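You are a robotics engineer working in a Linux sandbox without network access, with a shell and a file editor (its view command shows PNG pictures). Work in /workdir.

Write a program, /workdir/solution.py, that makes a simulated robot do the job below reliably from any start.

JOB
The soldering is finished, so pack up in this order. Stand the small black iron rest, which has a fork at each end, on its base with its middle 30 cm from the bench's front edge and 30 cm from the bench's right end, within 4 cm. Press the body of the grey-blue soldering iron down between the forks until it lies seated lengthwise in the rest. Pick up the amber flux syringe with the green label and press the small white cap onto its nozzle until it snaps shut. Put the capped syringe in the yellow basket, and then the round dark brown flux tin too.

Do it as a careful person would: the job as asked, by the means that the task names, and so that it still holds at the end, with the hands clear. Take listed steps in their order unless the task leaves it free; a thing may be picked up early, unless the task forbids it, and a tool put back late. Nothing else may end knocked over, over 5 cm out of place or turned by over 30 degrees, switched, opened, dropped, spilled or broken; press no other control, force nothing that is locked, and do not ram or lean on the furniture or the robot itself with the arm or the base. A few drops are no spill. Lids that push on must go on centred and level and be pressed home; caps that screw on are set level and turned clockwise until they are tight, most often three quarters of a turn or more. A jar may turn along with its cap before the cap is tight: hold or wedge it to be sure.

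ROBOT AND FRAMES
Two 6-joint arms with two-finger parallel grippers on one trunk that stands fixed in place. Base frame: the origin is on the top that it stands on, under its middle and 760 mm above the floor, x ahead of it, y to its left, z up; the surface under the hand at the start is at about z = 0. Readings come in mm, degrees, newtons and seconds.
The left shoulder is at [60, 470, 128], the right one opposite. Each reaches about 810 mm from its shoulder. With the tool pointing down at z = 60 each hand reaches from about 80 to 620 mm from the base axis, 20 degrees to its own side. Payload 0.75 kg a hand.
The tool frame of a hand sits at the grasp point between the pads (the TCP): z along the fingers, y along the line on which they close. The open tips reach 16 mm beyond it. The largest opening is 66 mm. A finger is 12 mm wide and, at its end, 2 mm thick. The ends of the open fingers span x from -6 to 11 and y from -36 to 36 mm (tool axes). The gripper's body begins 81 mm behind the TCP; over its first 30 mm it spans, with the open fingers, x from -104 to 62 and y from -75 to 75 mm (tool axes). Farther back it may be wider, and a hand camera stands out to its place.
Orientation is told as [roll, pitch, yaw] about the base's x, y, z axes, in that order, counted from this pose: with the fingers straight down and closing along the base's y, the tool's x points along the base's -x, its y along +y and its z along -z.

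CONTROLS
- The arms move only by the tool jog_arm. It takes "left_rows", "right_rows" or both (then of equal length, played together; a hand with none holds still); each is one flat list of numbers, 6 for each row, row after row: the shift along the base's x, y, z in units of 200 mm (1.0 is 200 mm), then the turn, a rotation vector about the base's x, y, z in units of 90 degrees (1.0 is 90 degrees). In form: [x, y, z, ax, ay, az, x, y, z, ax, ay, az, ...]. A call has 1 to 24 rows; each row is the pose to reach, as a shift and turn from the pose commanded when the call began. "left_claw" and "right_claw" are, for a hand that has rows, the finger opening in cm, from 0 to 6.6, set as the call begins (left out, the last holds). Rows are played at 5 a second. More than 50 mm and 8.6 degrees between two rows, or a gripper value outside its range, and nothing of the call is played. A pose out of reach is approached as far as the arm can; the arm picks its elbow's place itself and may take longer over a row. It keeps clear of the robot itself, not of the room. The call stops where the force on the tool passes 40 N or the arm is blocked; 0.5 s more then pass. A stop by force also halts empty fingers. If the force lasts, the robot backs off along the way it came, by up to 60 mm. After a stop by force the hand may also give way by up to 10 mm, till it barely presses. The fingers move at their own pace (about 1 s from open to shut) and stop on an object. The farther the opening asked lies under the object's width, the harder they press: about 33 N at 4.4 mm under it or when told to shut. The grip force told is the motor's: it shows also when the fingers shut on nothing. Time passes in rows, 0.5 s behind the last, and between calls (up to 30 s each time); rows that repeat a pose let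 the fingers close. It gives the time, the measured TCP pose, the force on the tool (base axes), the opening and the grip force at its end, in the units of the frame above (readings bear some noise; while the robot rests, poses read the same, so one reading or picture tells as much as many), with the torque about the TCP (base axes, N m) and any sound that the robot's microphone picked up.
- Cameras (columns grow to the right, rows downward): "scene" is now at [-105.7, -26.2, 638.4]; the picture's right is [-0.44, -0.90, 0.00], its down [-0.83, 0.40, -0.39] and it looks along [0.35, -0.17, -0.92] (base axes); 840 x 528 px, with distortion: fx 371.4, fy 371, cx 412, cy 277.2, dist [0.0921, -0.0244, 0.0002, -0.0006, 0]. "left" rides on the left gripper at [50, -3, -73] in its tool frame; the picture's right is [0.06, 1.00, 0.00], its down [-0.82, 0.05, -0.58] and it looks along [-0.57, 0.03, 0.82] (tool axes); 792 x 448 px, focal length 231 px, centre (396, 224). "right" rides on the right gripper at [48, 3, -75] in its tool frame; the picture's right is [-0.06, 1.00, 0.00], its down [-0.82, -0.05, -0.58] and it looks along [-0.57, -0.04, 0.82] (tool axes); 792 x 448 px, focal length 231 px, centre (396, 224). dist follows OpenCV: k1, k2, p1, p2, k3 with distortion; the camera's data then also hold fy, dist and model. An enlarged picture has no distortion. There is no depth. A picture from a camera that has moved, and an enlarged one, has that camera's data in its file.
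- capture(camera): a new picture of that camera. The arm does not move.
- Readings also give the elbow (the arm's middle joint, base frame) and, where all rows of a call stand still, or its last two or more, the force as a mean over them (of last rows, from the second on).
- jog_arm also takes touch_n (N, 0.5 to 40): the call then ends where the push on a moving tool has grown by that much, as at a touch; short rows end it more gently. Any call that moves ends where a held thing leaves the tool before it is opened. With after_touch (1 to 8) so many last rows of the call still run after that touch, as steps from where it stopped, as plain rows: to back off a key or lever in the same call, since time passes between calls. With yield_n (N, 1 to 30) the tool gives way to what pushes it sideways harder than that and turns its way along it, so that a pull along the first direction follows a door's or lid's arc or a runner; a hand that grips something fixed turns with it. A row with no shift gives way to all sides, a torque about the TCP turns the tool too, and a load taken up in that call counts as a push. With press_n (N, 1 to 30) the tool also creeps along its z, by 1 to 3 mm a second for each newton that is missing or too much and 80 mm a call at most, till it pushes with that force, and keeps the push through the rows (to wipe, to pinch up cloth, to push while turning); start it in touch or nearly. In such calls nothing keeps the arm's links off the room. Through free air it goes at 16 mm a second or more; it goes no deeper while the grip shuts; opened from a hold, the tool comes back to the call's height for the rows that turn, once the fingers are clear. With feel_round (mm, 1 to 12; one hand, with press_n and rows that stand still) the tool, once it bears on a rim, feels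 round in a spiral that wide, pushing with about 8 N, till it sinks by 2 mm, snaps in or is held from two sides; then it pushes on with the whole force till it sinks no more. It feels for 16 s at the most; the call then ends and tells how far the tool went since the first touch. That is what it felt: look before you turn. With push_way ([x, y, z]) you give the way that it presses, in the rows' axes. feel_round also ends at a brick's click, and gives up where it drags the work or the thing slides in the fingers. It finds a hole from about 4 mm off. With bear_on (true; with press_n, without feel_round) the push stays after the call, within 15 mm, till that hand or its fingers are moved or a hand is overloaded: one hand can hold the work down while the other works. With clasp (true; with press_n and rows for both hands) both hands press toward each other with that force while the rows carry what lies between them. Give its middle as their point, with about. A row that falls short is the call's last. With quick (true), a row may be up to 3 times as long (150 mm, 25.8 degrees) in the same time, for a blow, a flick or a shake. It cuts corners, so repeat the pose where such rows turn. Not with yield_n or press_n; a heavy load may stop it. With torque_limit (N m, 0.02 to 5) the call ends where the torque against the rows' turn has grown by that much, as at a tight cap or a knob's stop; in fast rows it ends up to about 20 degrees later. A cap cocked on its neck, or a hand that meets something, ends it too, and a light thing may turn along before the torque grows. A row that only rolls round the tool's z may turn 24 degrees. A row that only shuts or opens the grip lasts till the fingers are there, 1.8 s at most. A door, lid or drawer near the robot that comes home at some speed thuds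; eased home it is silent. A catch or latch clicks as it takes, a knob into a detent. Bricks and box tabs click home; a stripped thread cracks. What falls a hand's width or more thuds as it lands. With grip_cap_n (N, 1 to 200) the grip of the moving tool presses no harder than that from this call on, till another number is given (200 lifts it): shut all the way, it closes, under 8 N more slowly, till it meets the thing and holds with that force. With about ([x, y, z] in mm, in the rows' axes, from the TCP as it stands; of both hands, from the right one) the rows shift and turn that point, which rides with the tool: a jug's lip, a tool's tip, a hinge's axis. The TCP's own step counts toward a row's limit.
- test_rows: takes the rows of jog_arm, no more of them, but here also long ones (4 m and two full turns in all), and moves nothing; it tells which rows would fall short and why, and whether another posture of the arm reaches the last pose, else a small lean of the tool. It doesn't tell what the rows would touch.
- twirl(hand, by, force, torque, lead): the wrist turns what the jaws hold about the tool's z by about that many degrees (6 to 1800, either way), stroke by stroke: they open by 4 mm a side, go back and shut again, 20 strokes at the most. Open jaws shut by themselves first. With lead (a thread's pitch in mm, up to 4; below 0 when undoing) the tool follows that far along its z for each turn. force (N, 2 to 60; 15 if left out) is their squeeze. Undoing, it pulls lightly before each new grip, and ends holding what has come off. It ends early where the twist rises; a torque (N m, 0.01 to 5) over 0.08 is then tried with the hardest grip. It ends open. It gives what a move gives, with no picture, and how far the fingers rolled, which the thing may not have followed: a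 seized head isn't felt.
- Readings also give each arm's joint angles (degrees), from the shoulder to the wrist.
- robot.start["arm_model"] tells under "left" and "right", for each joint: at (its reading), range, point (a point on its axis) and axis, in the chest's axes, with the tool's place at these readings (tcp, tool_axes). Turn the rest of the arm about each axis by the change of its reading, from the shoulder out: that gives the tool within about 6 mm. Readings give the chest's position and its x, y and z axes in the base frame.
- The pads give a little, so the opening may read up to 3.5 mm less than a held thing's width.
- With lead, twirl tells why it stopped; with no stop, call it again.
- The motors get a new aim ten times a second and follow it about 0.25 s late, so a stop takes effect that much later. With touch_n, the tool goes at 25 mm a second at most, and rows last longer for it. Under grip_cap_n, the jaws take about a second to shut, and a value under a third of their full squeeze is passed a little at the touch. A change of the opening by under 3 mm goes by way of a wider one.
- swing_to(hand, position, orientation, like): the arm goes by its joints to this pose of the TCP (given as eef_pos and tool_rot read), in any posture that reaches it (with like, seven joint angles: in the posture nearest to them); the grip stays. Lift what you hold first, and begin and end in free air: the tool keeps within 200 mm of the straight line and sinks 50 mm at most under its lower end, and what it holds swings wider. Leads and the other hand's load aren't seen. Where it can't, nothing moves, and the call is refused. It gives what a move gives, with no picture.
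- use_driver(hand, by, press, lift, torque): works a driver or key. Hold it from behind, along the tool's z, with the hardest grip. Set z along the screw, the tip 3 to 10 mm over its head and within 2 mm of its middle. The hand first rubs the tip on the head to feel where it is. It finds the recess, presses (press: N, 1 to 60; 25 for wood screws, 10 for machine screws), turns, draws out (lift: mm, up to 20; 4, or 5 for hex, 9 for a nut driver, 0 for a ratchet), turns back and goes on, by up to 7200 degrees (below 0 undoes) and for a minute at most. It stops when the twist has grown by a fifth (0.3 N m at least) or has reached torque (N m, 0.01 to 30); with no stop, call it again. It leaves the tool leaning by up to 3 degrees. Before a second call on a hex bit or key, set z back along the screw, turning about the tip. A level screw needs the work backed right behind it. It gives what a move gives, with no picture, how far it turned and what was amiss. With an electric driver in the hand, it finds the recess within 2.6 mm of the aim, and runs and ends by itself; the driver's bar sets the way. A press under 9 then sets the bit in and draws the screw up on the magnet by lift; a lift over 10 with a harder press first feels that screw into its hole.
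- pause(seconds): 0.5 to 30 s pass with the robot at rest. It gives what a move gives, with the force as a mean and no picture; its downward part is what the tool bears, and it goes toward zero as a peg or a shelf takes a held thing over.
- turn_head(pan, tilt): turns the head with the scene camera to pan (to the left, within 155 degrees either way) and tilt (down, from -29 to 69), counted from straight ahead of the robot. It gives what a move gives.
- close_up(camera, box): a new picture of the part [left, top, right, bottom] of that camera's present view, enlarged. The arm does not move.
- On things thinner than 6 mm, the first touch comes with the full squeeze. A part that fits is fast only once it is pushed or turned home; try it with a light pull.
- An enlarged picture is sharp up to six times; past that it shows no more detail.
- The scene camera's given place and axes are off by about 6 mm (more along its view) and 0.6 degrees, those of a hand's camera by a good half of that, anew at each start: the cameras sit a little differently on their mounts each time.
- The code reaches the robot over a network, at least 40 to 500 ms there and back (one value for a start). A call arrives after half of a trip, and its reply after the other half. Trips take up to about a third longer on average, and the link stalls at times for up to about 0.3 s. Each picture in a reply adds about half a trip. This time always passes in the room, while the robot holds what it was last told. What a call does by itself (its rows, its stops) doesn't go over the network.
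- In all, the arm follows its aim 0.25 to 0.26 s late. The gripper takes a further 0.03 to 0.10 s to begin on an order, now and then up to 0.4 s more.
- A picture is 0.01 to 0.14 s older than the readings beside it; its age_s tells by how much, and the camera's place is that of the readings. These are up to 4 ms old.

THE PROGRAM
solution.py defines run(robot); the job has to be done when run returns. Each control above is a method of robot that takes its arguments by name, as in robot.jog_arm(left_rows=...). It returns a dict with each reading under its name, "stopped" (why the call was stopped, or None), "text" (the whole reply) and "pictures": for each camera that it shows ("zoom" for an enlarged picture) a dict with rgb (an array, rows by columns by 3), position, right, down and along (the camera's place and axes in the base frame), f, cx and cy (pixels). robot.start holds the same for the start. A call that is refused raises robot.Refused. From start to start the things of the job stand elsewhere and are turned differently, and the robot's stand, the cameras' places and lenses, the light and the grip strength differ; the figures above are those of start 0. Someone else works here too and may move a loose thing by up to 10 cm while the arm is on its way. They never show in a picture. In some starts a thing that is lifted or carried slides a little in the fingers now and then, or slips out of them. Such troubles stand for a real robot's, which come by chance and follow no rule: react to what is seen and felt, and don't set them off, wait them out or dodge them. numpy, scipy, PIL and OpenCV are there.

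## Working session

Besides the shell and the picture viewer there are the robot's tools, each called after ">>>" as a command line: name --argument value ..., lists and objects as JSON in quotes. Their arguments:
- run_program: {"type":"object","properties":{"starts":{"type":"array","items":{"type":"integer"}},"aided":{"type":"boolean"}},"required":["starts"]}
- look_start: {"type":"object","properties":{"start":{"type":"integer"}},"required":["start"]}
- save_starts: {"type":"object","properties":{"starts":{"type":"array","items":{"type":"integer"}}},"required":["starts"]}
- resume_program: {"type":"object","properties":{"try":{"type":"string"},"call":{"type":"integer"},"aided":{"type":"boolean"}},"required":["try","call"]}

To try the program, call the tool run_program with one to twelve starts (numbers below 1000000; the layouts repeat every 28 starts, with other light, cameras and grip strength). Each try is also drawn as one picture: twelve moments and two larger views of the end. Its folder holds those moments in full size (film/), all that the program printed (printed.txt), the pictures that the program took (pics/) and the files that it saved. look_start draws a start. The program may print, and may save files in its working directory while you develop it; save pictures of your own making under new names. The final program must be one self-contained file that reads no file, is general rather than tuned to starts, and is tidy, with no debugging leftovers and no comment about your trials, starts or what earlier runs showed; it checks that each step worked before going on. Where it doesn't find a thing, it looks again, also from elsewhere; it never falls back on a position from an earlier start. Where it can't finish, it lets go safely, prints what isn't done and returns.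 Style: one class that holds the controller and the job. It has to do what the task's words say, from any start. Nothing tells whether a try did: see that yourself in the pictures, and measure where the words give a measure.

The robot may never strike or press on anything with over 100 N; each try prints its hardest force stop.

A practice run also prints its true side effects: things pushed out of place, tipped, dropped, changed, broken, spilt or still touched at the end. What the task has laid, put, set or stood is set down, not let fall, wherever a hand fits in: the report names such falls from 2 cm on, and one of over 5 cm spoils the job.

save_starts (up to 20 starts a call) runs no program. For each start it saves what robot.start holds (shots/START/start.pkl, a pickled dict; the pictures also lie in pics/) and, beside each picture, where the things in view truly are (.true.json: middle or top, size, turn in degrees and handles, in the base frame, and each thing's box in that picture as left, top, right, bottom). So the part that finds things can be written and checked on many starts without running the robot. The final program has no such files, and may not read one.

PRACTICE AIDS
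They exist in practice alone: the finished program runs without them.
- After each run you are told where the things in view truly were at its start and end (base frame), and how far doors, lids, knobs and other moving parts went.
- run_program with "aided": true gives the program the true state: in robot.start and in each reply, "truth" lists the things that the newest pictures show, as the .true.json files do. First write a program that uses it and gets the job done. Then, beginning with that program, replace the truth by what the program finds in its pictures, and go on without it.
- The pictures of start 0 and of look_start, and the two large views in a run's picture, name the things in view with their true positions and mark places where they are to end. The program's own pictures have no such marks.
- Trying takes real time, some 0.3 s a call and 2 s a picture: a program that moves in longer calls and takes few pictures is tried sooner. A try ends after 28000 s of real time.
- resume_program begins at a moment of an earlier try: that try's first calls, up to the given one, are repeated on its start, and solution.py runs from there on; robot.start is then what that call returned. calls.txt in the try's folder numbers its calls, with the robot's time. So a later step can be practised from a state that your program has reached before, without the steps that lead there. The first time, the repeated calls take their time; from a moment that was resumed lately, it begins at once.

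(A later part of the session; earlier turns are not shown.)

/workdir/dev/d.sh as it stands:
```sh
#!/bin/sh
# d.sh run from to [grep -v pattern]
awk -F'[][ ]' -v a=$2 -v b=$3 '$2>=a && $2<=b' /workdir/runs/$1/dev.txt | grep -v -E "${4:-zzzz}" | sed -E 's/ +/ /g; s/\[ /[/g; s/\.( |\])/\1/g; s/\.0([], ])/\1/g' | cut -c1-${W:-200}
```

>>> run_program --starts '[145,129,151,132,138,142,148,135]' --aided true

```text
start 145: the program ran to its end; ended at 1444 s after 611 calls; force stops 1, the hardest at 45 N; side effects: none; picture: runs/036_start145/film.png
truly, at the start (base frame, mm): soldering iron rest middle [230.0, -236.0, 14.0], turned 88.0 degrees; repair bench top [194.0, 17.0, 0.0], turned -90.0 degrees; cordless soldering iron middle [-85.0, -354.0, 9.0], turned 14.0 degrees; iron rest top [230.0, -230.0, 18.0], turned 88.0 degrees; flux syringe middle [21.0, -266.0, 9.0], turned -81.0 degrees; yellow basket middle [175.0, 20.0, 47.0], turned -90.0 degrees; burnt flux tin middle [-93.0, -105.0, 5.0], turned 144.0 degrees; blue rear housing middle [326.0, 490.0, 10.0], turned 48.0 degrees; black and silver mid-frame middle [400.0, 469.0, 5.0], turned -26.0 degrees; charger lid middle [386.0, -349.0, 33.0], turned to -0.0 degrees (shut 0.0, open 105.0); yellow tester screwdriver middle [308.0, 371.0, 9.0], turned 40.0 degrees; charger power button middle [327.0, -382.0, 25.0], slid to -0.0 (shut 0.0, open 2.0); yellow precision screwdriver middle [371.0, 365.0, 10.0], turned -156.0 degrees; black SIM tray middle [361.0, 380.0, 3.0], turned 118.0 degrees; olive circuit board middle [354.0, 575.0, 4.0], turned 18.0 degrees; screen hot plate plug middle [540.0, -260.0, 110.0], turned -90.0 degrees
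truly, at the end (base frame, mm): soldering iron rest middle [138.0, -322.0, 14.0], turned -50.0 degrees; repair bench top [194.0, 17.0, 0.0], turned -90.0 degrees; cordless soldering iron middle [144.0, -328.0, 27.0], turned -49.0 degrees; iron rest top [142.0, -326.0, 18.0], turned -50.0 degrees; flux syringe middle [167.0, 60.0, 41.0], turned 92.0 degrees; yellow basket middle [175.0, 20.0, 47.0], turned -90.0 degrees; burnt flux tin middle [184.0, 86.0, 26.0], turned 135.0 degrees; yellow tester screwdriver middle [308.0, 371.0, 9.0], turned 40.0 degrees; charger power button middle [327.0, -382.0, 25.0], slid to -0.0 (shut 0.0, open 2.0); soldering iron power button middle [100.0, -277.0, 36.0], slid to -0.0 (shut 0.0, open 2.0); charger lid middle [386.0, -349.0, 33.0], turned to -0.0 degrees (shut 0.0, open 105.0); power bank button middle [264.0, -495.0, 19.0], slid to -0.0 (shut 0.0, open 2.0); green precision screwdriver middle [375.0, 321.0, 10.0], turned -6.0 degrees; charging board middle [180.0, -470.0, 3.0], turned -90.0 degrees; battery charger middle [375.0, -350.0, 14.0], turned -90.0 degrees; black SIM tray middle [361.0, 380.0, 3.0], turned 118.0 degrees
truly, parts that move: charger lid turns from 0 (shut) to 105 (open) degrees: -0 at the start, -0 to -0 on the way, -0 at the end; charger power button slides from 0 (shut) to 2 (open) mm: -0 at the start, -0 to -0 on the way, -0 at the end; hot plate dial turns from -50 (shut) to 50 (open) degrees: -50 at the start, -50 to -50 on the way, -50 at the end; power bank button slides from 0 (shut) to 2 (open) mm: -0 at the start, -0 to -0 on the way, -0 at the end; hot plate power button slides from 0 (shut) to 2 (open) mm: -0 at the start, -0 to -0 on the way, -0 at the end; soldering iron power button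 slides from 0 (shut) to 2 (open) mm: -0 at the start, -0 to -0 on the way, -0 at the end
Looking again, because the load of the right hand has slipped
Looking again, because the rest is not where it was
Looking again, because the right arm was stopped in row 8 (right hand): the held thing left the tool; the commanded pose is now the measured one
Looking again, because the right arm was stopped in row 2 (right hand): the force on the tool passed its limit at 45 N (the readings are from after the stop); the commanded pose is now the measured one
Looking again, because the load of the right hand has slipped
Looking again, because the load of the right hand has slipped
Looking again, because the left hand is held up
Looking again, because the load of the left hand has slipped
Looking again, because the right hand has no clear way

start 129: the program ran to its end; ended at 634 s after 296 calls; force stops 0; side effects: none; picture: runs/036_start129/film.png
truly, at the start (base frame, mm): soldering iron rest middle [262.0, -200.0, 14.0], turned 33.0 degrees; cordless soldering iron middle [-82.0, -306.0, 9.0], turned 77.0 degrees; iron rest top [267.0, -197.0, 18.0], turned 33.0 degrees; flux syringe middle [21.0, -266.0, 9.0], turned -81.0 degrees; yellow basket middle [174.0, 20.0, 47.0], turned -90.0 degrees; burnt flux tin middle [-90.0, -126.0, 5.0], turned -91.0 degrees; battery charger plug middle [540.0, -430.0, 110.0], turned -90.0 degrees; charger lid middle [387.0, -349.0, 33.0], turned to -0.0 degrees (shut 0.0, open 105.0); charger power button middle [327.0, -382.0, 25.0], slid to -0.0 (shut 0.0, open 2.0); screen hot plate plug middle [540.0, -260.0, 110.0], turned -90.0 degrees; battery charger middle [375.0, -350.0, 14.0], turned -90.0 degrees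; wireless power bank middle [345.0, -470.0, 9.0], turned -90.0 degrees; blue rear housing middle [326.0, 490.0, 10.0], turned 48.0 degrees; power bank button middle [264.0, -495.0, 19.0], slid to -0.0 (shut 0.0, open 2.0); battery charger cord middle [502.0, -414.0, 23.0]; black and silver mid-frame middle [399.0, 469.0, 5.0], turned -26.0 degrees
truly, at the end (base frame, mm): soldering iron rest middle [135.0, -304.0, 14.0], turned 137.0 degrees; repair bench top [194.0, 17.0, 0.0], turned -90.0 degrees; cordless soldering iron middle [128.0, -298.0, 27.0], turned 136.0 degrees; iron rest top [131.0, -299.0, 18.0], turned 137.0 degrees; flux syringe middle [154.0, 79.0, 44.0], turned -162.0 degrees; yellow basket middle [175.0, 20.0, 47.0], turned -90.0 degrees; burnt flux tin middle [185.0, 37.0, 29.0], turned 168.0 degrees; soldering iron power button middle [177.0, -345.0, 36.0], slid to -0.0 (shut 0.0, open 2.0); yellow tester screwdriver middle [308.0, 371.0, 9.0], turned 40.0 degrees; charger power button middle [327.0, -382.0, 25.0], slid to -0.0 (shut 0.0, open 2.0); power bank button middle [264.0, -495.0, 19.0], slid to -0.0 (shut 0.0, open 2.0); charger lid middle [387.0, -349.0, 33.0], turned to -0.0 degrees (shut 0.0, open 105.0); green precision screwdriver middle [375.0, 321.0, 10.0], turned -6.0 degrees; charging board middle [180.0, -470.0, 3.0], turned -90.0 degrees; battery charger middle [375.0, -350.0, 14.0], turned -90.0 degrees; black SIM tray middle [361.0, 380.0, 3.0], turned 118.0 degrees
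truly, parts that move: charger lid turns from 0 (shut) to 105 (open) degrees: -0 at the start, -0 to -0 on the way, -0 at the end; charger power button slides from 0 (shut) to 2 (open) mm: -0 at the start, -0 to -0 on the way, -0 at the end; power bank button slides from 0 (shut) to 2 (open) mm: -0 at the start, -0 to -0 on the way, -0 at the end; hot plate dial turns from -50 (shut) to 50 (open) degrees: -50 at the start, -50 to -50 on the way, -50 at the end; left phone screw turns from 0 (shut) to 1080 (open) degrees: 1080 at the start, 1080 to 1080 on the way, 1080 at the end; soldering iron power button slides from 0 (shut) to 2 (open) mm: -0 at the start, -0 to -0 on the way, -0 at the end; hot plate power button slides from 0 (shut) to 2 (open) mm: -0 at the start, -0 to -0 on the way, -0 at the end
Looking again, because the load of the right hand has slipped
Looking again, because the load of the left hand has slipped

start 151: the program ran to its end; ended at 908 s after 430 calls; force stops 0; side effects: none; picture: runs/036_start151/film.png
truly, at the start (base frame, mm): soldering iron rest middle [207.0, -134.0, 14.0], turned -77.0 degrees; cordless soldering iron middle [-69.0, -308.0, 9.0], turned -62.0 degrees; iron rest top [208.0, -140.0, 18.0], turned -77.0 degrees; flux syringe middle [21.0, -166.0, 9.0], turned -81.0 degrees; yellow basket middle [175.0, 120.0, 47.0], turned -90.0 degrees; burnt flux tin middle [-102.0, 57.0, 5.0], turned 118.0 degrees; yellow precision screwdriver middle [371.0, 465.0, 10.0], turned -156.0 degrees; green precision screwdriver middle [375.0, 421.0, 10.0], turned -6.0 degrees; silver SIM tray middle [412.0, 437.0, 3.0], turned -134.0 degrees; black SIM tray middle [361.0, 480.0, 3.0], turned 118.0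 degrees; blue repair mat middle [399.0, 473.0, 5.0], turned -90.0 degrees; volume key middle [417.0, 508.0, 3.0], turned 86.0 degrees; power bank button middle [264.0, -395.0, 19.0], slid to -0.0 (shut 0.0, open 2.0); shield plate middle [426.0, 422.0, 3.0], turned 107.0 degrees; key flex strip middle [437.0, 423.0, 4.0], turned -17.0 degrees; small steel clip middle [419.0, 407.0, 4.0], turned 133.0 degrees
truly, at the end (base frame, mm): soldering iron rest middle [138.0, -221.0, 14.0], turned -78.0 degrees; cordless soldering iron middle [141.0, -231.0, 27.0], turned -77.0 degrees; iron rest top [139.0, -227.0, 18.0], turned -78.0 degrees; flux syringe middle [169.0, 175.0, 36.0], turned 161.0 degrees; yellow basket middle [175.0, 120.0, 47.0], turned -90.0 degrees; burnt flux tin middle [184.0, 145.0, 30.0], turned -180.0 degrees; power bank button middle [264.0, -395.0, 19.0], slid to -0.0 (shut 0.0, open 2.0); long tweezers middle [194.0, 196.0, 98.0], turned -92.0 degrees; charging board middle [180.0, -370.0, 3.0], turned -90.0 degrees; red opened phone middle [160.0, 300.0, 4.0], turned 0.0 degrees; yellow tester screwdriver middle [308.0, 471.0, 9.0], turned 40.0 degrees; charger power button middle [327.0, -282.0, 25.0], slid to -0.0 (shut 0.0, open 2.0); wireless power bank middle [345.0, -370.0, 9.0], turned -90.0 degrees; green precision screwdriver middle [375.0, 421.0, 10.0], turned -6.0 degrees; dark grey phone middle [370.0, 334.0, 9.0], turned 13.0 degrees; syringe cap middle [132.0, 189.0, 65.0], turned 96.0 degrees
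truly, parts that move: power bank button slides from 0 (shut) to 2 (open) mm: -0 at the start, -0 to -0 on the way, -0 at the end; hot plate dial turns from -50 (shut) to 50 (open) degrees: -50 at the start, -50 to -50 on the way, -50 at the end; charger power button slides from 0 (shut) to 2 (open) mm: -0 at the start, -0 to -0 on the way, -0 at the end; charger lid turns from 0 (shut) to 105 (open) degrees: -0 at the start, -0 to -0 on the way, -0 at the end; soldering iron power button slides from 0 (shut) to 2 (open) mm: -0 at the start, -0 to -0 on the way, -0 at the end; right phone screw turns from 0 (shut) to 1080 (open) degrees: 1080 at the start, 1080 to 1080 on the way, 1080 at the end; left phone screw turns from 0 (shut) to 1080 (open) degrees: 1080 at the start, 1080 to 1080 on the way, 1080 at the end; hot plate power button slides from 0 (shut) to 2 (open) mm: -0 at the start, -0 to -0 on the way, -0 at the end
Looking again, because the iron has not gone between the forks
Looking again, because the tin is not where it was
Looking again, because the load of the right hand has slipped
Looking again, because the load of the right hand has slipped

start 132: the program ran to its end; ended at 849 s after 449 calls; force stops 0; side effects: none; picture: runs/036_start132/film.png
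truly, at the start (base frame, mm): soldering iron rest middle [260.0, -164.0, 14.0], turned 89.0 degrees; repair bench top [244.0, 68.0, 0.0], turned -90.0 degrees; cordless soldering iron middle [-29.0, -330.0, 9.0], turned 162.0 degrees; iron rest top [260.0, -158.0, 18.0], turned 89.0 degrees; flux syringe middle [71.0, -216.0, 9.0], turned -81.0 degrees; yellow basket middle [224.0, 70.0, 47.0], turned -90.0 degrees; burnt flux tin middle [-46.0, -128.0, 5.0], turned 50.0 degrees; power bank button middle [314.0, -445.0, 19.0], slid to -0.0 (shut 0.0, open 2.0); charger power button middle [377.0, -332.0, 25.0], slid to -0.0 (shut 0.0, open 2.0); wireless power bank middle [395.0, -420.0, 9.0], turned -90.0 degrees; charging board middle [230.0, -420.0, 3.0], turned -90.0 degrees; yellow tester screwdriver middle [358.0, 421.0, 9.0], turned 40.0 degrees; blue rear housing middle [376.0, 540.0, 10.0], turned 48.0 degrees; charger lid middle [437.0, -299.0, 33.0], turned to -0.0 degrees (shut 0.0, open 105.0); black SIM tray middle [411.0, 430.0, 3.0], turned 118.0 degrees; battery charger plug middle [590.0, -380.0, 110.0], turned -90.0 degrees
truly, at the end (base frame, mm): soldering iron rest middle [188.0, -271.0, 14.0], turned 119.0 degrees; repair bench top [244.0, 68.0, 0.0], turned -90.0 degrees; cordless soldering iron middle [184.0, -261.0, 27.0], turned 118.0 degrees; iron rest top [185.0, -265.0, 18.0], turned 119.0 degrees; flux syringe middle [220.0, 94.0, 36.0], turned -166.0 degrees; yellow basket middle [224.0, 70.0, 47.0], turned -90.0 degrees; burnt flux tin middle [231.0, 136.0, 29.0], turned 0.0 degrees; soldering iron power button middle [216.0, -321.0, 36.0], slid to -0.0 (shut 0.0, open 2.0); charging board middle [230.0, -420.0, 3.0], turned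 -90.0 degrees; power bank button middle [314.0, -445.0, 19.0], slid to -0.0 (shut 0.0, open 2.0); yellow tester screwdriver middle [358.0, 421.0, 9.0], turned 40.0 degrees; red opened phone middle [210.0, 250.0, 4.0], turned 0.0 degrees; charger power button middle [377.0, -332.0, 25.0], slid to -0.0 (shut 0.0, open 2.0); long tweezers middle [244.0, 146.0, 98.0], turned -92.0 degrees; green precision screwdriver middle [425.0, 371.0, 10.0], turned -6.0 degrees; wireless power bank middle [395.0, -420.0, 9.0], turned -90.0 degrees
truly, parts that move: power bank button slides from 0 (shut) to 2 (open) mm: -0 at the start, -0 to -0 on the way, -0 at the end; charger power button slides from 0 (shut) to 2 (open) mm: -0 at the start, -0 to -0 on the way, -0 at the end; charger lid turns from 0 (shut) to 105 (open) degrees: -0 at the start, -0 to -0 on the way, -0 at the end; soldering iron power button slides from 0 (shut) to 2 (open) mm: -0 at the start, -0 to -0 on the way, -0 at the end; hot plate dial turns from -50 (shut) to 50 (open) degrees: -50 at the start, -50 to -50 on the way, -50 at the end; hot plate power button slides from 0 (shut) to 2 (open) mm: -0 at the start, -0 to -0 on the way, -0 at the end
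Looking again, because the load of the right hand has slipped
Looking again, because the load of the left hand has slipped
Looking again, because the load of the right hand has slipped
Looking again, because the load of the right hand has slipped

start 138: the program ran to its end; ended at 864 s after 414 calls; force stops 0; side effects: none; picture: runs/036_start138/film.png
truly, at the start (base frame, mm): soldering iron rest middle [251.0, -124.0, 14.0], turned -89.0 degrees; repair bench top [244.0, 67.0, 0.0], turned -90.0 degrees; cordless soldering iron middle [16.0, -226.0, 9.0], turned 95.0 degrees; iron rest top [251.0, -130.0, 18.0], turned -89.0 degrees; flux syringe middle [71.0, -216.0, 9.0], turned -81.0 degrees; yellow basket middle [225.0, 70.0, 47.0], turned -90.0 degrees; burnt flux tin middle [-64.0, -93.0, 5.0], turned -68.0 degrees; yellow tester screwdriver middle [358.0, 421.0, 9.0], turned 40.0 degrees; blue rear housing middle [376.0, 540.0, 10.0], turned 48.0 degrees; black SIM tray middle [411.0, 430.0, 3.0], turned 118.0 degrees; green precision screwdriver middle [425.0, 371.0, 10.0], turned -6.0 degrees; yellow precision screwdriver middle [421.0, 415.0, 10.0], turned -156.0 degrees; black and silver mid-frame middle [450.0, 519.0, 5.0], turned -26.0 degrees; power bank button middle [314.0, -445.0, 19.0], slid to -0.0 (shut 0.0, open 2.0); thin grey flex strip middle [420.0, 350.0, 3.0], turned -16.0 degrees; blue repair mat middle [449.0, 423.0, 5.0], turned -90.0 degrees
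truly, at the end (base frame, mm): soldering iron rest middle [188.0, -269.0, 14.0], turned -89.0 degrees; repair bench top [244.0, 67.0, 0.0], turned -90.0 degrees; cordless soldering iron middle [188.0, -280.0, 27.0], turned -88.0 degrees; iron rest top [188.0, -275.0, 18.0], turned -89.0 degrees; flux syringe middle [220.0, 100.0, 36.0], turned -169.0 degrees; yellow basket middle [225.0, 70.0, 47.0], turned -90.0 degrees; burnt flux tin middle [230.0, 145.0, 30.0], turned -6.0 degrees; charging board middle [230.0, -420.0, 3.0], turned -90.0 degrees; power bank button middle [314.0, -445.0, 19.0], slid to -0.0 (shut 0.0, open 2.0); yellow tester screwdriver middle [358.0, 421.0, 9.0], turned 40.0 degrees; red opened phone middle [210.0, 250.0, 4.0], turned 0.0 degrees; soldering iron power button middle [186.0, -212.0, 36.0], slid to -0.0 (shut 0.0, open 2.0); charger power button middle [377.0, -332.0, 25.0], slid to -0.0 (shut 0.0, open 2.0); long tweezers middle [244.0, 146.0, 98.0], turned -92.0 degrees; green precision screwdriver middle [425.0, 371.0, 10.0], turned -6.0 degrees; wireless power bank middle [395.0, -420.0, 9.0], turned -90.0 degrees
truly, parts that move: power bank button slides from 0 (shut) to 2 (open) mm: -0 at the start, -0 to -0 on the way, -0 at the end; charger power button slides from 0 (shut) to 2 (open) mm: -0 at the start, -0 to -0 on the way, -0 at the end; soldering iron power button slides from 0 (shut) to 2 (open) mm: -0 at the start, -0 to -0 on the way, -0 at the end; hot plate dial turns from -50 (shut) to 50 (open) degrees: -50 at the start, -50 to -50 on the way, -50 at the end; hot plate power button slides from 0 (shut) to 2 (open) mm: -0 at the start, -0 to -0 on the way, -0 at the end; charger lid turns from 0 (shut) to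 105 (open) degrees: -0 at the start, -0 to -0 on the way, -0 at the end; left phone screw turns from 0 (shut) to 1080 (open) degrees: 1080 at the start, 1080 to 1080 on the way, 1080 at the end
Looking again, because the load of the right hand has slipped
Looking again, because the load of the left hand has slipped
Looking again, because the load of the right hand has slipped
Looking again, because the load of the right hand has slipped

start 142: the program ran to its end; ended at 974 s after 440 calls; force stops 0; side effects: none; picture: runs/036_start142/film.png
truly, at the start (base frame, mm): soldering iron rest middle [300.0, -201.0, 14.0], turned 133.0 degrees; repair bench top [294.0, 67.0, 0.0], turned -90.0 degrees; cordless soldering iron middle [62.0, -323.0, 9.0], turned 166.0 degrees; iron rest top [296.0, -197.0, 18.0], turned 133.0 degrees; flux syringe middle [121.0, -216.0, 9.0], turned -81.0 degrees; yellow basket middle [275.0, 70.0, 47.0], turned -90.0 degrees; burnt flux tin middle [4.0, -117.0, 5.0], turned 170.0 degrees; yellow tester screwdriver middle [408.0, 421.0, 9.0], turned 40.0 degrees; blue rear housing middle [426.0, 540.0, 10.0], turned 48.0 degrees; black SIM tray middle [461.0, 430.0, 3.0], turned 118.0 degrees; green precision screwdriver middle [475.0, 371.0, 10.0], turned -6.0 degrees; soldering iron power button middle [127.0, -339.0, 18.0], slid to -0.0 (shut 0.0, open 2.0); yellow precision screwdriver middle [471.0, 415.0, 10.0], turned -156.0 degrees; charging board middle [280.0, -420.0, 3.0], turned -90.0 degrees; black and silver mid-frame middle [500.0, 519.0, 5.0], turned -26.0 degrees; power bank button middle [364.0, -445.0, 19.0], slid to -0.0 (shut 0.0, open 2.0)
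truly, at the end (base frame, mm): soldering iron rest middle [236.0, -272.0, 14.0], turned 133.0 degrees; repair bench top [294.0, 67.0, 0.0], turned -90.0 degrees; cordless soldering iron middle [231.0, -267.0, 27.0], turned 132.0 degrees; iron rest top [232.0, -267.0, 18.0], turned 133.0 degrees; flux syringe middle [270.0, 102.0, 37.0], turned -169.0 degrees; yellow basket middle [275.0, 70.0, 47.0], turned -90.0 degrees; burnt flux tin middle [283.0, 134.0, 30.0], turned 19.0 degrees; soldering iron power button middle [276.0, -317.0, 36.0], slid to -0.0 (shut 0.0, open 2.0); charging board middle [280.0, -420.0, 3.0], turned -90.0 degrees; red opened phone middle [260.0, 250.0, 4.0], turned 0.0 degrees; power bank button middle [364.0, -445.0, 19.0], slid to -0.0 (shut 0.0, open 2.0); yellow tester screwdriver middle [408.0, 421.0, 9.0], turned 40.0 degrees; long tweezers middle [294.0, 146.0, 98.0], turned -92.0 degrees; charger power button middle [427.0, -332.0, 25.0], slid to -0.0 (shut 0.0, open 2.0); wireless power bank middle [445.0, -420.0, 9.0], turned -90.0 degrees; green precision screwdriver middle [475.0, 371.0, 10.0], turned -6.0 degrees
truly, parts that move: soldering iron power button slides from 0 (shut) to 2 (open) mm: -0 at the start, -0 to -0 on the way, -0 at the end; power bank button slides from 0 (shut) to 2 (open) mm: -0 at the start, -0 to -0 on the way, -0 at the end; charger power button slides from 0 (shut) to 2 (open) mm: -0 at the start, -0 to -0 on the way, -0 at the end; hot plate dial turns from -50 (shut) to 50 (open) degrees: -50 at the start, -50 to -50 on the way, -50 at the end; hot plate power button slides from 0 (shut) to 2 (open) mm: -0 at the start, -0 to -0 on the way, -0 at the end; charger lid turns from 0 (shut) to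 105 (open) degrees: -0 at the start, -0 to -0 on the way, -0 at the end; left phone screw turns from 0 (shut) to 1080 (open) degrees: 1080 at the start, 1080 to 1080 on the way, 1080 at the end
Looking again, because the load of the right hand has slipped
Looking again, because the load of the right hand has slipped
Looking again, because the load of the left hand has slipped
Looking again, because the load of the right hand has slipped
Looking again, because the load of the left hand has slipped

start 148: the program ran to its end; ended at 1565 s after 718 calls; force stops 0; side effects: none; picture: runs/036_start148/film.png
truly, at the start (base frame, mm): soldering iron rest middle [296.0, -154.0, 14.0], turned 5.0 degrees; cordless soldering iron middle [81.0, -313.0, 9.0], turned -18.0 degrees; iron rest top [302.0, -153.0, 18.0], turned 5.0 degrees; flux syringe middle [121.0, -216.0, 9.0], turned -81.0 degrees; yellow basket middle [275.0, 70.0, 47.0], turned -90.0 degrees; burnt flux tin middle [130.0, -64.0, 5.0], turned 16.0 degrees; power bank button middle [364.0, -445.0, 19.0], slid to -0.0 (shut 0.0, open 2.0); charger power button middle [427.0, -332.0, 25.0], slid to -0.0 (shut 0.0, open 2.0); yellow tester screwdriver middle [408.0, 421.0, 9.0], turned 40.0 degrees; blue rear housing middle [426.0, 540.0, 10.0], turned 48.0 degrees; wireless power bank middle [445.0, -420.0, 9.0], turned -90.0 degrees; black SIM tray middle [461.0, 430.0, 3.0], turned 118.0 degrees; yellow precision screwdriver middle [471.0, 415.0, 10.0], turned -156.0 degrees; charger lid middle [486.0, -299.0, 33.0], turned to -0.0 degrees (shut 0.0, open 105.0); green precision screwdriver middle [475.0, 371.0, 10.0], turned -6.0 degrees; black and silver mid-frame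 middle [500.0, 519.0, 5.0], turned -26.0 degrees
truly, at the end (base frame, mm): soldering iron rest middle [234.0, -269.0, 14.0], turned 19.0 degrees; repair bench top [294.0, 67.0, 0.0], turned -90.0 degrees; cordless soldering iron middle [242.0, -268.0, 27.0], turned 18.0 degrees; iron rest top [240.0, -267.0, 18.0], turned 19.0 degrees; flux syringe middle [267.0, 105.0, 32.0], turned 76.0 degrees; yellow basket middle [274.0, 70.0, 47.0], turned -90.0 degrees; burnt flux tin middle [121.0, -111.0, 5.0], turned 18.0 degrees; soldering iron power button middle [178.0, -289.0, 36.0], slid to -0.0 (shut 0.0, open 2.0); charging board middle [280.0, -420.0, 3.0], turned -90.0 degrees; red opened phone middle [260.0, 250.0, 4.0], turned 0.0 degrees; power bank button middle [364.0, -445.0, 19.0], slid to -0.0 (shut 0.0, open 2.0); yellow tester screwdriver middle [408.0, 421.0, 9.0], turned 40.0 degrees; long tweezers middle [294.0, 146.0, 98.0], turned -92.0 degrees; charger power button middle [427.0, -332.0, 25.0], slid to -0.0 (shut 0.0, open 2.0); wireless power bank middle [445.0, -420.0, 9.0], turned -90.0 degrees; green precision screwdriver middle [475.0, 371.0, 10.0], turned -6.0 degrees
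truly, parts that move: power bank button slides from 0 (shut) to 2 (open) mm: -0 at the start, -0 to -0 on the way, -0 at the end; charger power button slides from 0 (shut) to 2 (open) mm: -0 at the start, -0 to -0 on the way, -0 at the end; charger lid turns from 0 (shut) to 105 (open) degrees: -0 at the start, -0 to -0 on the way, -0 at the end; soldering iron power button slides from 0 (shut) to 2 (open) mm: -0 at the start, -0 to -0 on the way, -0 at the end; hot plate dial turns from -50 (shut) to 50 (open) degrees: -50 at the start, -50 to -50 on the way, -50 at the end; hot plate power button slides from 0 (shut) to 2 (open) mm: -0 at the start, -0 to -0 on the way, -0 at the end; left phone screw turns from 0 (shut) to 1080 (open) degrees: 1080 at the start, 1080 to 1080 on the way, 1080 at the end; right phone screw turns from 0 (shut) to 1080 (open) degrees: 1080 at the start, 1080 to 1080 on the way, 1080 at the end
Looking again, because the load of the right hand has slipped
Looking again, because the load of the left hand has slipped
Looking again, because the load of the left hand has slipped
Looking again, because the load of the right hand has slipped
Looking again, because the syringe cannot be found
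Looking again, because the syringe cannot be found
Looking again, because the syringe cannot be found
Looking again, because the syringe cannot be found
Looking again, because the syringe cannot be found
Looking again, because the syringe cannot be found
Looking again, because the syringe cannot be found
Looking again, because the syringe cannot be found
Looking again, because the syringe cannot be found
Looking again, because the syringe cannot be found
Looking again, because the syringe cannot be found
Looking again, because the syringe cannot be found
Not done: capping the syringe, stowing the tin

start 135: the program ran to its end; ended at 820 s after 389 calls; force stops 0; side effects: none; picture: runs/036_start135/film.png
truly, at the start (base frame, mm): soldering iron rest middle [308.0, -159.0, 14.0], turned 115.0 degrees; repair bench top [294.0, 68.0, 0.0], turned -90.0 degrees; cordless soldering iron middle [66.0, -293.0, 9.0], turned 0.0 degrees; iron rest top [305.0, -154.0, 18.0], turned 115.0 degrees; flux syringe middle [121.0, -216.0, 9.0], turned -81.0 degrees; yellow basket middle [274.0, 70.0, 47.0], turned -90.0 degrees; burnt flux tin middle [18.0, -113.0, 5.0], turned -63.0 degrees; yellow tester screwdriver middle [408.0, 421.0, 9.0], turned 40.0 degrees; blue rear housing middle [426.0, 540.0, 10.0], turned 48.0 degrees; charging board middle [280.0, -420.0, 3.0], turned -90.0 degrees; yellow precision screwdriver middle [471.0, 415.0, 10.0], turned -156.0 degrees; black SIM tray middle [461.0, 430.0, 3.0], turned 118.0 degrees; power bank button middle [364.0, -445.0, 19.0], slid to -0.0 (shut 0.0, open 2.0); green precision screwdriver middle [475.0, 371.0, 10.0], turned -6.0 degrees; black and silver mid-frame middle [499.0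, 519.0, 5.0], turned -26.0 degrees; blue repair mat middle [499.0, 424.0, 5.0], turned -90.0 degrees
truly, at the end (base frame, mm): soldering iron rest middle [235.0, -271.0, 14.0], turned 115.0 degrees; repair bench top [294.0, 68.0, 0.0], turned -90.0 degrees; cordless soldering iron middle [231.0, -261.0, 27.0], turned 115.0 degrees; iron rest top [232.0, -266.0, 18.0], turned 115.0 degrees; flux syringe middle [270.0, 95.0, 37.0], turned -169.0 degrees; yellow basket middle [275.0, 70.0, 47.0], turned -90.0 degrees; burnt flux tin middle [282.0, 138.0, 29.0], turned 0.0 degrees; soldering iron power button middle [260.0, -322.0, 36.0], slid to -0.0 (shut 0.0, open 2.0); charging board middle [280.0, -420.0, 3.0], turned -90.0 degrees; red opened phone middle [260.0, 250.0, 4.0], turned 0.0 degrees; power bank button middle [364.0, -445.0, 19.0], slid to -0.0 (shut 0.0, open 2.0); yellow tester screwdriver middle [408.0, 421.0, 9.0], turned 40.0 degrees; long tweezers middle [294.0, 146.0, 98.0], turned -92.0 degrees; charger power button middle [427.0, -332.0, 25.0], slid to -0.0 (shut 0.0, open 2.0); wireless power bank middle [445.0, -420.0, 9.0], turned -90.0 degrees; green precision screwdriver middle [475.0, 371.0, 10.0], turned -6.0 degrees
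truly, parts that move: power bank button slides from 0 (shut) to 2 (open) mm: -0 at the start, -0 to -0 on the way, -0 at the end; soldering iron power button slides from 0 (shut) to 2 (open) mm: -0 at the start, -0 to -0 on the way, -0 at the end; hot plate dial turns from -50 (shut) to 50 (open) degrees: -50 at the start, -50 to -50 on the way, -50 at the end; charger power button slides from 0 (shut) to 2 (open) mm: -0 at the start, -0 to -0 on the way, -0 at the end; charger lid turns from 0 (shut) to 105 (open) degrees: -0 at the start, -0 to -0 on the way, -0 at the end; hot plate power button slides from 0 (shut) to 2 (open) mm: -0 at the start, -0 to -0 on the way, -0 at the end; left phone screw turns from 0 (shut) to 1080 (open) degrees: 1080 at the start, 1080 to 1080 on the way, 1080 at the end
Looking again, because the iron is not where it was
Looking again, because the load of the right hand has slipped
Looking again, because the load of the right hand has slipped
Looking again, because the load of the right hand has slipped
```

```bash
cd /workdir; grep -n -E "heard|DROP|TROUBLE" runs/036_start148/dev.txt | sed -E 's/ +/ /g' | cut -c1-150 | head -14;  grep -n -E "heard|DROP|TROUBLE|out of reach" runs/036_start145/dev.txt | sed -E 's/ +/ /g' | cut -c1-150
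```

```text
66:[94 t173] DROP iron 36 [ 215.9 -278.3 44.8] rpy[ 0.2 -0.1 20.1]
68:[96 t176] TROUBLE the load of the right hand has slipped
124:[171 t324] DROP syringe 45 [ 120.5 -223.1 54.7] rpy[ 0.4 1.6 99.1]
126:[173 t327] TROUBLE the load of the left hand has slipped
181:[251 t479] jog_arm TEXT ['the right tool went since the first touch: [0.2, 0.2, -2.9]', 'heard: snap', 'stopped in row 6 (right hand): it sank and
186:[257 t513] DROP capped 40 [ 42.1 -200.8 79. ] rpy[158.1 -89. 83.9]
188:[259 t516] TROUBLE the load of the left hand has slipped
237:[327 t676] jog_arm TEXT ['heard: pop, thud'] None
258:[351 t741] DROP tin 49 [ 120.1 -113.2 53.6] rpy[ -0.1 -0.9 179.4]
260:[353 t744] TROUBLE the load of the right hand has slipped
278:[385 t827] TROUBLE the syringe cannot be found
294:[415 t895] TROUBLE the syringe cannot be found
310:[445 t962] TROUBLE the syringe cannot be found
326:[475 t1029] TROUBLE the syringe cannot be found
23:[44 t79] DROP rest 19 [ 229.8 -235.5 18.1] rpy[ 0.3 0.2 87.6]
25:[46 t82] TROUBLE the load of the right hand has slipped
43:[70 t116] TROUBLE the rest is not where it was
69:[102 t172] TROUBLE the right arm was stopped in row 8 (right hand): the held thing left the tool; the commanded pose is now the measured one
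95:[137 t238] TROUBLE the right arm was stopped in row 2 (right hand): the force on the tool passed its limit at 45 N (the readings are from after the
138:[199 t373] DROP iron 22 [ -83.4 -345.8 31.8] rpy[ -2. 1.4 104.1]
140:[201 t377] TROUBLE the load of the right hand has slipped
189:[263 t503] DROP syringe 25 [ -15. -196.8 33.3] rpy[-0.1 -0.7 67.2]
191:[265 t507] TROUBLE the load of the right hand has slipped
219:[308 t608] jog_arm TEXT ["left hand out of reach, approached as far as the arm can: row 2 (row 2: the arm would meet the robot's body; short by 7.
221:[308 t608] TROUBLE the left hand is held up
275:[389 t813] jog_arm TEXT ["left hand out of reach, approached as far as the arm can: row 6 (row 6: the arm would meet the robot's body; short by 3.
277:[390 t814] jog_arm TEXT ["left hand out of reach, approached as far as the arm can: row 2 (row 2: the arm would meet the robot's body; short by 3.
279:[391 t816] jog_arm TEXT ["left hand out of reach, approached as far as the arm can: row 3 (row 3: the arm would meet the robot's body; short by 4.
281:[392 t818] jog_arm TEXT ["left hand out of reach, approached as far as the arm can: row 3 (row 3: the arm would meet the robot's body; short by 3.
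296:[418 t904] jog_arm TEXT ["right hand out of reach, approached as far as the arm can: row 4, 6 (row 4: the arm would meet the robot's body; short b
301:[425 t947] DROP capped 24 [-109.2 -168.4 63.4] rpy[-87.8 -89.7 -64.6]
303:[427 t951] TROUBLE the load of the left hand has slipped
327:[461 t1021] TROUBLE the right hand has no clear way
```

```bash
cd /workdir && W=170 dev/d.sh 036_start148 251 345 'fit (spot|confirm) True (basket|iron|rest|tin)'; W=170 dev/d.sh 036_start145 100 140 'fit (spot|confirm) True (basket|syringe|cap|tin)'
```

```text
[251 t479] jog_arm TEXT ['the right tool went since the first touch: [0.2, 0.2, -2.9]', 'heard: snap', 'stopped in row 6 (right hand): it sank and bears again, or is held
[252 t481] claw right 33 -> 33.3 0 at [42.1 -216 87.4]
[253 t484] slide right [0 0 45] left [-0.7 -2.7 0.4 0.5 0.1 -0.2] F [-0.9, 2.2, -7] 
[256 t492] travel right [230 -360 178.2] rpy[-180 0 -147] q [33 -29 124 0 85 -0] left [0.7 0.1 0.4 -0 -0.1 0.1]
[256 t492] deepest syringe 315 30 [246.1 100.1 73.5] rpy[-168 -20 -165] [266.2 105.4 60 ]
[257 t513] DROP capped 40 [42.1 -200.8 79 ] rpy[158.1 -89 83.9]
[258 t514] claw left 22 -> 21.8 0.2 at [39.7 -207.2 103.4]
[259 t516] TROUBLE the load of the left hand has slipped
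[260 t518] slide right [1.3 0.3 0.8] left [-0.5 0.8 -1.7 -0.3 0.3 -0 ] F [-7.3, -2.8, -6.6] 
[261 t520] claw left 25 -> 24.9 0 at [39.1 -207 106.2]
[262 t522] slide left [0 0 45] left [1.1 1.4 0.5 -0.1 0.1 0.5] F [-0.2, 0.7, -8] 
[264 t530] travel left [230 360 178.2] rpy[180 0 147] q [33 -29 124 -0 85 -0] left [-0.8 -2.3 -4.3 -0.6 -1.8 -0.2]
[268 t530] fit confirm True syringe q (0.73,) at [36 -199 43] moved [-6 2.3 0 -0 -0 2.2] err [0.7 -1.6 0 ] tilt 0
[275 t537] claw right 36 -> 36.5 0.1 at [231.5 -360 181.3]
[276 t541] travel right [33.3 -203.5 110 ] rpy[-180 -45 -115.9] q [84 16 101 15 105 18] left [-0.5 -1 -2.8 -1.2 0.3 0.4]
[277 t541] fit place syringe q (0.7, 0.68) at [35 -198 43] moved [-0.3 0.1 0 -0 -0 89.9] err [0.3 -1.5 0 ] tilt 0
[278 t544] claw right 36 -> 36.5 0 at [33.6 -202.6 113.3]
[282 t556] travel right [40.3 -200.9 88 ] rpy[180 60 154] q [118 21 108 -32 104 152] left [1.2 0.4 0.1 -0.2 -0.1 0.2]
[283 t556] fit place syringe q (0.7,) at [38 -199 42] moved [2.7 -0.9 -0.7 -0.1 0 -1.9] err [3 -2.4 -0.7] tilt 0
[284 t559] slide right [3.2 -2.1 -23 ] left [0.2 -0.3 -0.8 -0.1 -0.2 -0.2] F [-0.4, 0.1, 4.2] 
[285 t559] fit place syringe q (0.61,) at [37 -199 43] moved [-0.5 0.2 0.7 0 0.1 1.2] err [2.4 -2.2 0.1] tilt 0
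[286 t563] slide right [-0.1 0.1 -22 ] left [-1.8 -0.3 0.7 0.1 0.3 -0.2] F [-1.6, 0.6, 3.8] 
[287 t564] slide right [-1.8 -0.3 0.7] left [0.1 -1.5 -2 -0.3 0.1 -0.1] F [-0.5, 2.1, -8.1] 
[288 t566] slide right [0.1 -1.5 -2 ] left [0.2 -0.4 -0.2 -0.3 -0.1 0 ] F [-1.1, 2.4, 5.5] 
[289 t568] claw right 0 -> 15.7 30.5 at [42.2 -201.6 43.1]
[290 t570] slide right [0 0 22] left [0.4 -1.6 -0.8 -0.4 -0.2 -0.1] F [-1.1, -0.1, -9.4] 
[291 t570] fit load syringe q (18, 0.55, 0.61, 0.5) at [36 -198 66] moved [-1.1 0.2 0.4 0.1 -0.2 0.5] err [2.1 -1.5 0.4] tilt 0
[296 t588] travel right [39.7 -195.2 27.7] rpy[-179.4 -30.2 -117.5] q [86 16 112 11 80 18] left [-0.6 0.2 -0.4 -0.2 0.1 -0.1]
[297 t588] fit load syringe q (18, 0.6, 0.6, 0.6) at [40 -196 34] moved [0.2 -0.2 -0.5 -1.3 -0.1 -0.5] err [1 -1.5 -1.7] tilt 90
[298 t593] slide right [-0 1.6 -14.3] left [0.1 -0.5 0.4 0.1 -0.1 0.1] F [0.2, 1.4, 5.7] 
[299 t595] slide right [0.1 -0.5 -8.6] left [-0.5 0.4 -0.8 -0.3 -0.1 -0.1] F [0.3, 2.3, 6.1] 
[302 t600] claw right 36 -> 35.7 0.1 at [40.1 -195.5 5.9]
[303 t603] slide right [0 0 45] left [-1.6 0.1 0.2 0.2 0.1 0 ] F [1.6, 0.3, -8.7] 
[304 t603] fit place syringe q (0.66,) at [40 -196 9] moved [-0.3 -0.3 -0.4 -0.1 0 0.3] err [0.4 -1.2 -0.8] tilt 93
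[305 t608] travel right [230 -360 178.2] rpy[-180 0 -147] q [33 -29 124 0 85 -0] left [1.1 1.6 1.1 0.6 -0.8 -0.3]
[306 t610] claw left 36 -> 36 0.1 at [229.2 364.5 182.7]
[309 t620] travel left [50.3 -176.5 49.7] rpy[-179.9 30 63.3] q [86 46 54 18 55 -38] left [0.6 -0.1 -0.1 0 0.1 0.1]
[310 t620] fit place syringe q (0.67,) at [40 -196 10] moved [0.1 0.6 0.5 -0 0 -0.2] err [0.4 -0.5 -0.4] tilt 93
[311 t624] slide left [-0.3 -0.8 -22.3] left [0.2 -0.4 0.5 -0.2 -0 -0.1] F [0.5, -5.3, 6.2] 
[312 t624] fit place syringe q (0.7,) at [41 -195 10] moved [0.1 0.3 0.1 -0.1 0 0.1] err [0.6 -0.2 -0.3] tilt 93
[313 t627] slide left [0.3 -0.1 -21.3] left [1.1 -0.5 -0.5 0.1 0.1 0.3] F [-0.2, -5.7, 5] 
[314 t629] claw left 0 -> 15.7 30.6 at [48.1 -175.6 4.9]
[315 t631] slide left [0 0 22] left [0.6 -0.1 2.8 -0.3 0.1 0.2] F [-0.1, 3, -8.5] 
[316 t631] fit load syringe q (18, 0.63, 0.63, 0.58) at [37 -195 29] moved [-2.4 0.6 0.5 -1.3 0.2 -0.6] err [0.3 -0.5 -0.6] tilt 93
[317 t631] deepest syringe 315 30 [246 100 73.5] rpy[-168 -20 -165] [263.6 103.2 60.4]
[320 t662] travel left [180.2 100.4 187.5] rpy[-168 -20 -165] q [59 -0 98 23 76 72] left [2.3 0.9 4 -0.8 0.3 0.1]
[321 t662] fit load syringe q (18, 0.61, 0.75, 0.47) at [203 105 167] moved [5.6 2 -3.5 -5.3 18.7 -3.1] err [5.9 -0.1 -3 ] tilt 44
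[323 t662] fit place basket q (0.52,) at [274 67 0] moved [-0.2 -2.3 0 0 0 -0.1] err [-0.8 -2.5 0 ] tilt 0
[323 t662] deepest syringe 18 15 [241.3 105.8 62.2] rpy[-168 -10 180] [267.6 104.8 49.9]
[324 t669] travel left [210.8 106 176.2] rpy[-168 -10 180] q [59 3 95 15 77 57] left [-0.5 -0.7 0.6 0 -0.1 -0.2]
[325 t671] slide left [4.1 -0.7 -16.5] left [-0.2 1.1 -0.4 0.4 -0.1 -0.1] F [0, -1.4, 6.5] 
[326 t674] slide left [15.1 1 -57.4] left [0.8 -0.4 -1.6 0.2 -0.2 -0.1] F [-0.1, -2.2, 6] 
[327 t676] jog_arm TEXT ['heard: pop, thud'] None
[327 t676] slide left [8.5 -0.5 -30.1] left [0.3 0.3 1 0 -0.3 0.3] F [1.4, -2.1, 5.5] 
[328 t679] slide left [3.3 0.2 -10.4] left [0.8 0 -0.7 0.3 0.2 -0.1] F [-0.3, -1.6, 5.3] 
[329 t680] claw left 23 -> 22.6 0 at [240.3 106.3 61.6]
[330 t684] slide left [-29.5 -0.3 114.5] left [-1.4 0.5 -0.7 -0.5 0.2 0.4] F [0.5, 0.8, -8.3] 
[331 t686] claw left 66 -> 66.1 0.1 at [212 105.3 178.3]
[332 t690] travel left [230 360 178.2] rpy[180 0 147] q [33 -29 124 -0 85 -0] left [2.3 -0.6 -0.2 0.2 -1.1 -0.4]
[335 t694] travel left [254.2 177.5 184 ] rpy[180 20 105] q [52 -14 112 9 63 -26] left [-1.5 1 1.6 0.3 -0.6 -0.1]
[336 t694] stowed syringe [267.1 104.3 33.1] rpy[-1.6 -25.1 165 ]
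[336 t694] yellow 2 28596 12559
[337 t707] travel left [230 360 178.2] rpy[180 0 147] q [33 -29 124 -0 85 -0] left [1.3 -1.1 -1.5 -0.5 0.3 1 ]
[338 t709] claw right 66 -> 65.8 0 at [227.5 -363.7 179 ]
[341 t719] travel right [130.4 -65.2 46.2] rpy[180 0 -0] q [81 16 100 -0 63 -99] left [0.6 0.5 -0.3 -0 0 -0.3]
[342 t719] fit place tin q (0.75,) at [130 -66 3] moved [-0.2 -0.6 -1.7 -0.1 -0.1 0 ] err [0.2 -1.8 -1.7] tilt 0
[343 t722] slide right [-1.4 0 -23.3] left [1.3 1.3 0.4 0 -0.1 0.3] F [1.2, 2.4, 5.7] 
[344 t722] fit place tin q (0.75,) at [130 -66 3] moved [0.1 0.1 -0.3 -0.1 -0.1 -0 ] err [0.3 -1.7 -2 ] tilt 0
[345 t726] slide right [1.2 1.2 -21.6] left [0.1 0.2 0.1 0.1 0.1 -0.3] F [0.8, 0.7, 4.9] 
[100 t160] register right False [0 0 0 0 0 0]
[100 t160] fit load rest q (18, 0.71, 0.71, 0.7) at [213 -313 22] moved [0.6 0.5 -0 0.2 -0.4 -0.2] err [-0.4 1 0.4] tilt 0
[102 t172] jog_arm TEXT ['stopped in row 8 (right hand): the held thing left the tool; the commanded pose is now the measured one'] stopped in row 8 (right hand): the hel
[102 t172] TROUBLE the right arm was stopped in row 8 (right hand): the held thing left the tool; the commanded pose is now the measured one
[103 t174] claw right 15 -> 15 0.1 at [239.9 -383 79.6]
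[104 t176] slide right [0 0 45] left [-0.1 -0.1 1.2 -0.1 -0.4 -0.3] F [0.3, 0.7, -7.7] 
[105 t180] travel right [230 -360 178.2] rpy[-180 0 -147] q [33 -29 124 0 85 -0] left [-1.5 -0.3 -0.2 -0.1 -0.1 0.8]
[109 t180] fit spot True rest q (12, 0.56, 0.76, 0.76) at [224 -327 0] err [0.3 0.5 0 ] tilt 0
[111 t180] fit confirm True iron q (0.66,) at [-116 -361 8] moved [-1.6 -0.4 0 0 0 -0 ] err [-1.9 0.2 -0.5] tilt 0
[113 t180] fit confirm False syringe q (0.56,)
[120 t195] claw right 28 -> 27.9 0 at [232 -358.9 181.4]
[121 t198] travel right [224.8 -293.5 73.5] rpy[180 0 179.1] q [46 -15 134 -0 62 47] left [0.5 1.4 1.1 0.5 0 -0.6]
[122 t198] fit place rest q (0.72, 0.35) at [224 -327 0] moved [-0.6 -0 0.3 -0 0.2 0.1] err [-0.3 0.5 0.3] tilt 0
[123 t202] claw right 28 -> 27.9 0.1 at [224.1 -295 71.8]
[124 t204] travel right [223.2 -373.5 51.8] rpy[-179.9 -0.2 179.3] q [30 -23 145 0 58 31] left [0.8 -0.8 -1 -0.3 0 0.2]
[125 t204] fit place rest q (0.72,) at [224 -327 0] moved [-0 0.3 0 0 0 -0 ] err [-0.3 0.8 0.3] tilt 0
[126 t208] slide right [0.6 -0.8 -23.9] left [0.8 1.2 0.4 0.1 -0 -0.2] F [0.6, 1.7, 6.9] 
[127 t208] register right False [0 0 0 0 0 0]
[127 t208] fit place rest q (0.76,) at [224 -327 0] moved [-0 -0 0 0 -0 0] err [-0.3 0.8 0.3] tilt 0
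[128 t212] slide right [0.8 1.2 -21.6] left [0.4 -0.3 0 0.2 -0 0 ] F [3, -0.1, 7] 
[129 t213] claw right 0 -> 7.5 33.4 at [222.4 -372.9 6 ]
[130 t216] slide right [0 0 22] left [0.1 -0.4 0.6 -0.3 -0 -0.1] F [2.4, -1.1, -11.9] 
[131 t216] register right False [0 0 0 0 0 0]
[131 t216] fit load rest q (18, 0.71, 0.71, 0.71) at [224 -326 22] moved [0.5 0.8 -0 -0.1 -0.4 -0.1] err [-0.1 0.9 -0.1] tilt 0
[137 t238] jog_arm TEXT ['stopped in row 2 (right hand): the force on the tool passed its limit at 45 N (the readings are from after the stop); the commanded pose is now 
[137 t238] TROUBLE the right arm was stopped in row 2 (right hand): the force on the tool passed its limit at 45 N (the readings are from after the stop); the commanded p
[138 t241] travel right [85.3 -234.1 30.7] rpy[-179.7 -0.7 41 ] q [85 -12 140 -0 51 -136] left [-1.2 4 0.5 0.9 -0.2 -0.6]
[139 t241] fit load rest q (18, 0.4, 0.57, 0.39) at [107 -281 20] moved [-9.6 -7.3 -4.4 4.7 -6 0.1] err [2.1 1.7 8 ] tilt 13
[140 t246] slide right [8.9 12.1 -10.2] left [2.3 0.1 -0 0.2 -0.1 0.1] F [-4, -9.4, -3.6] 
```

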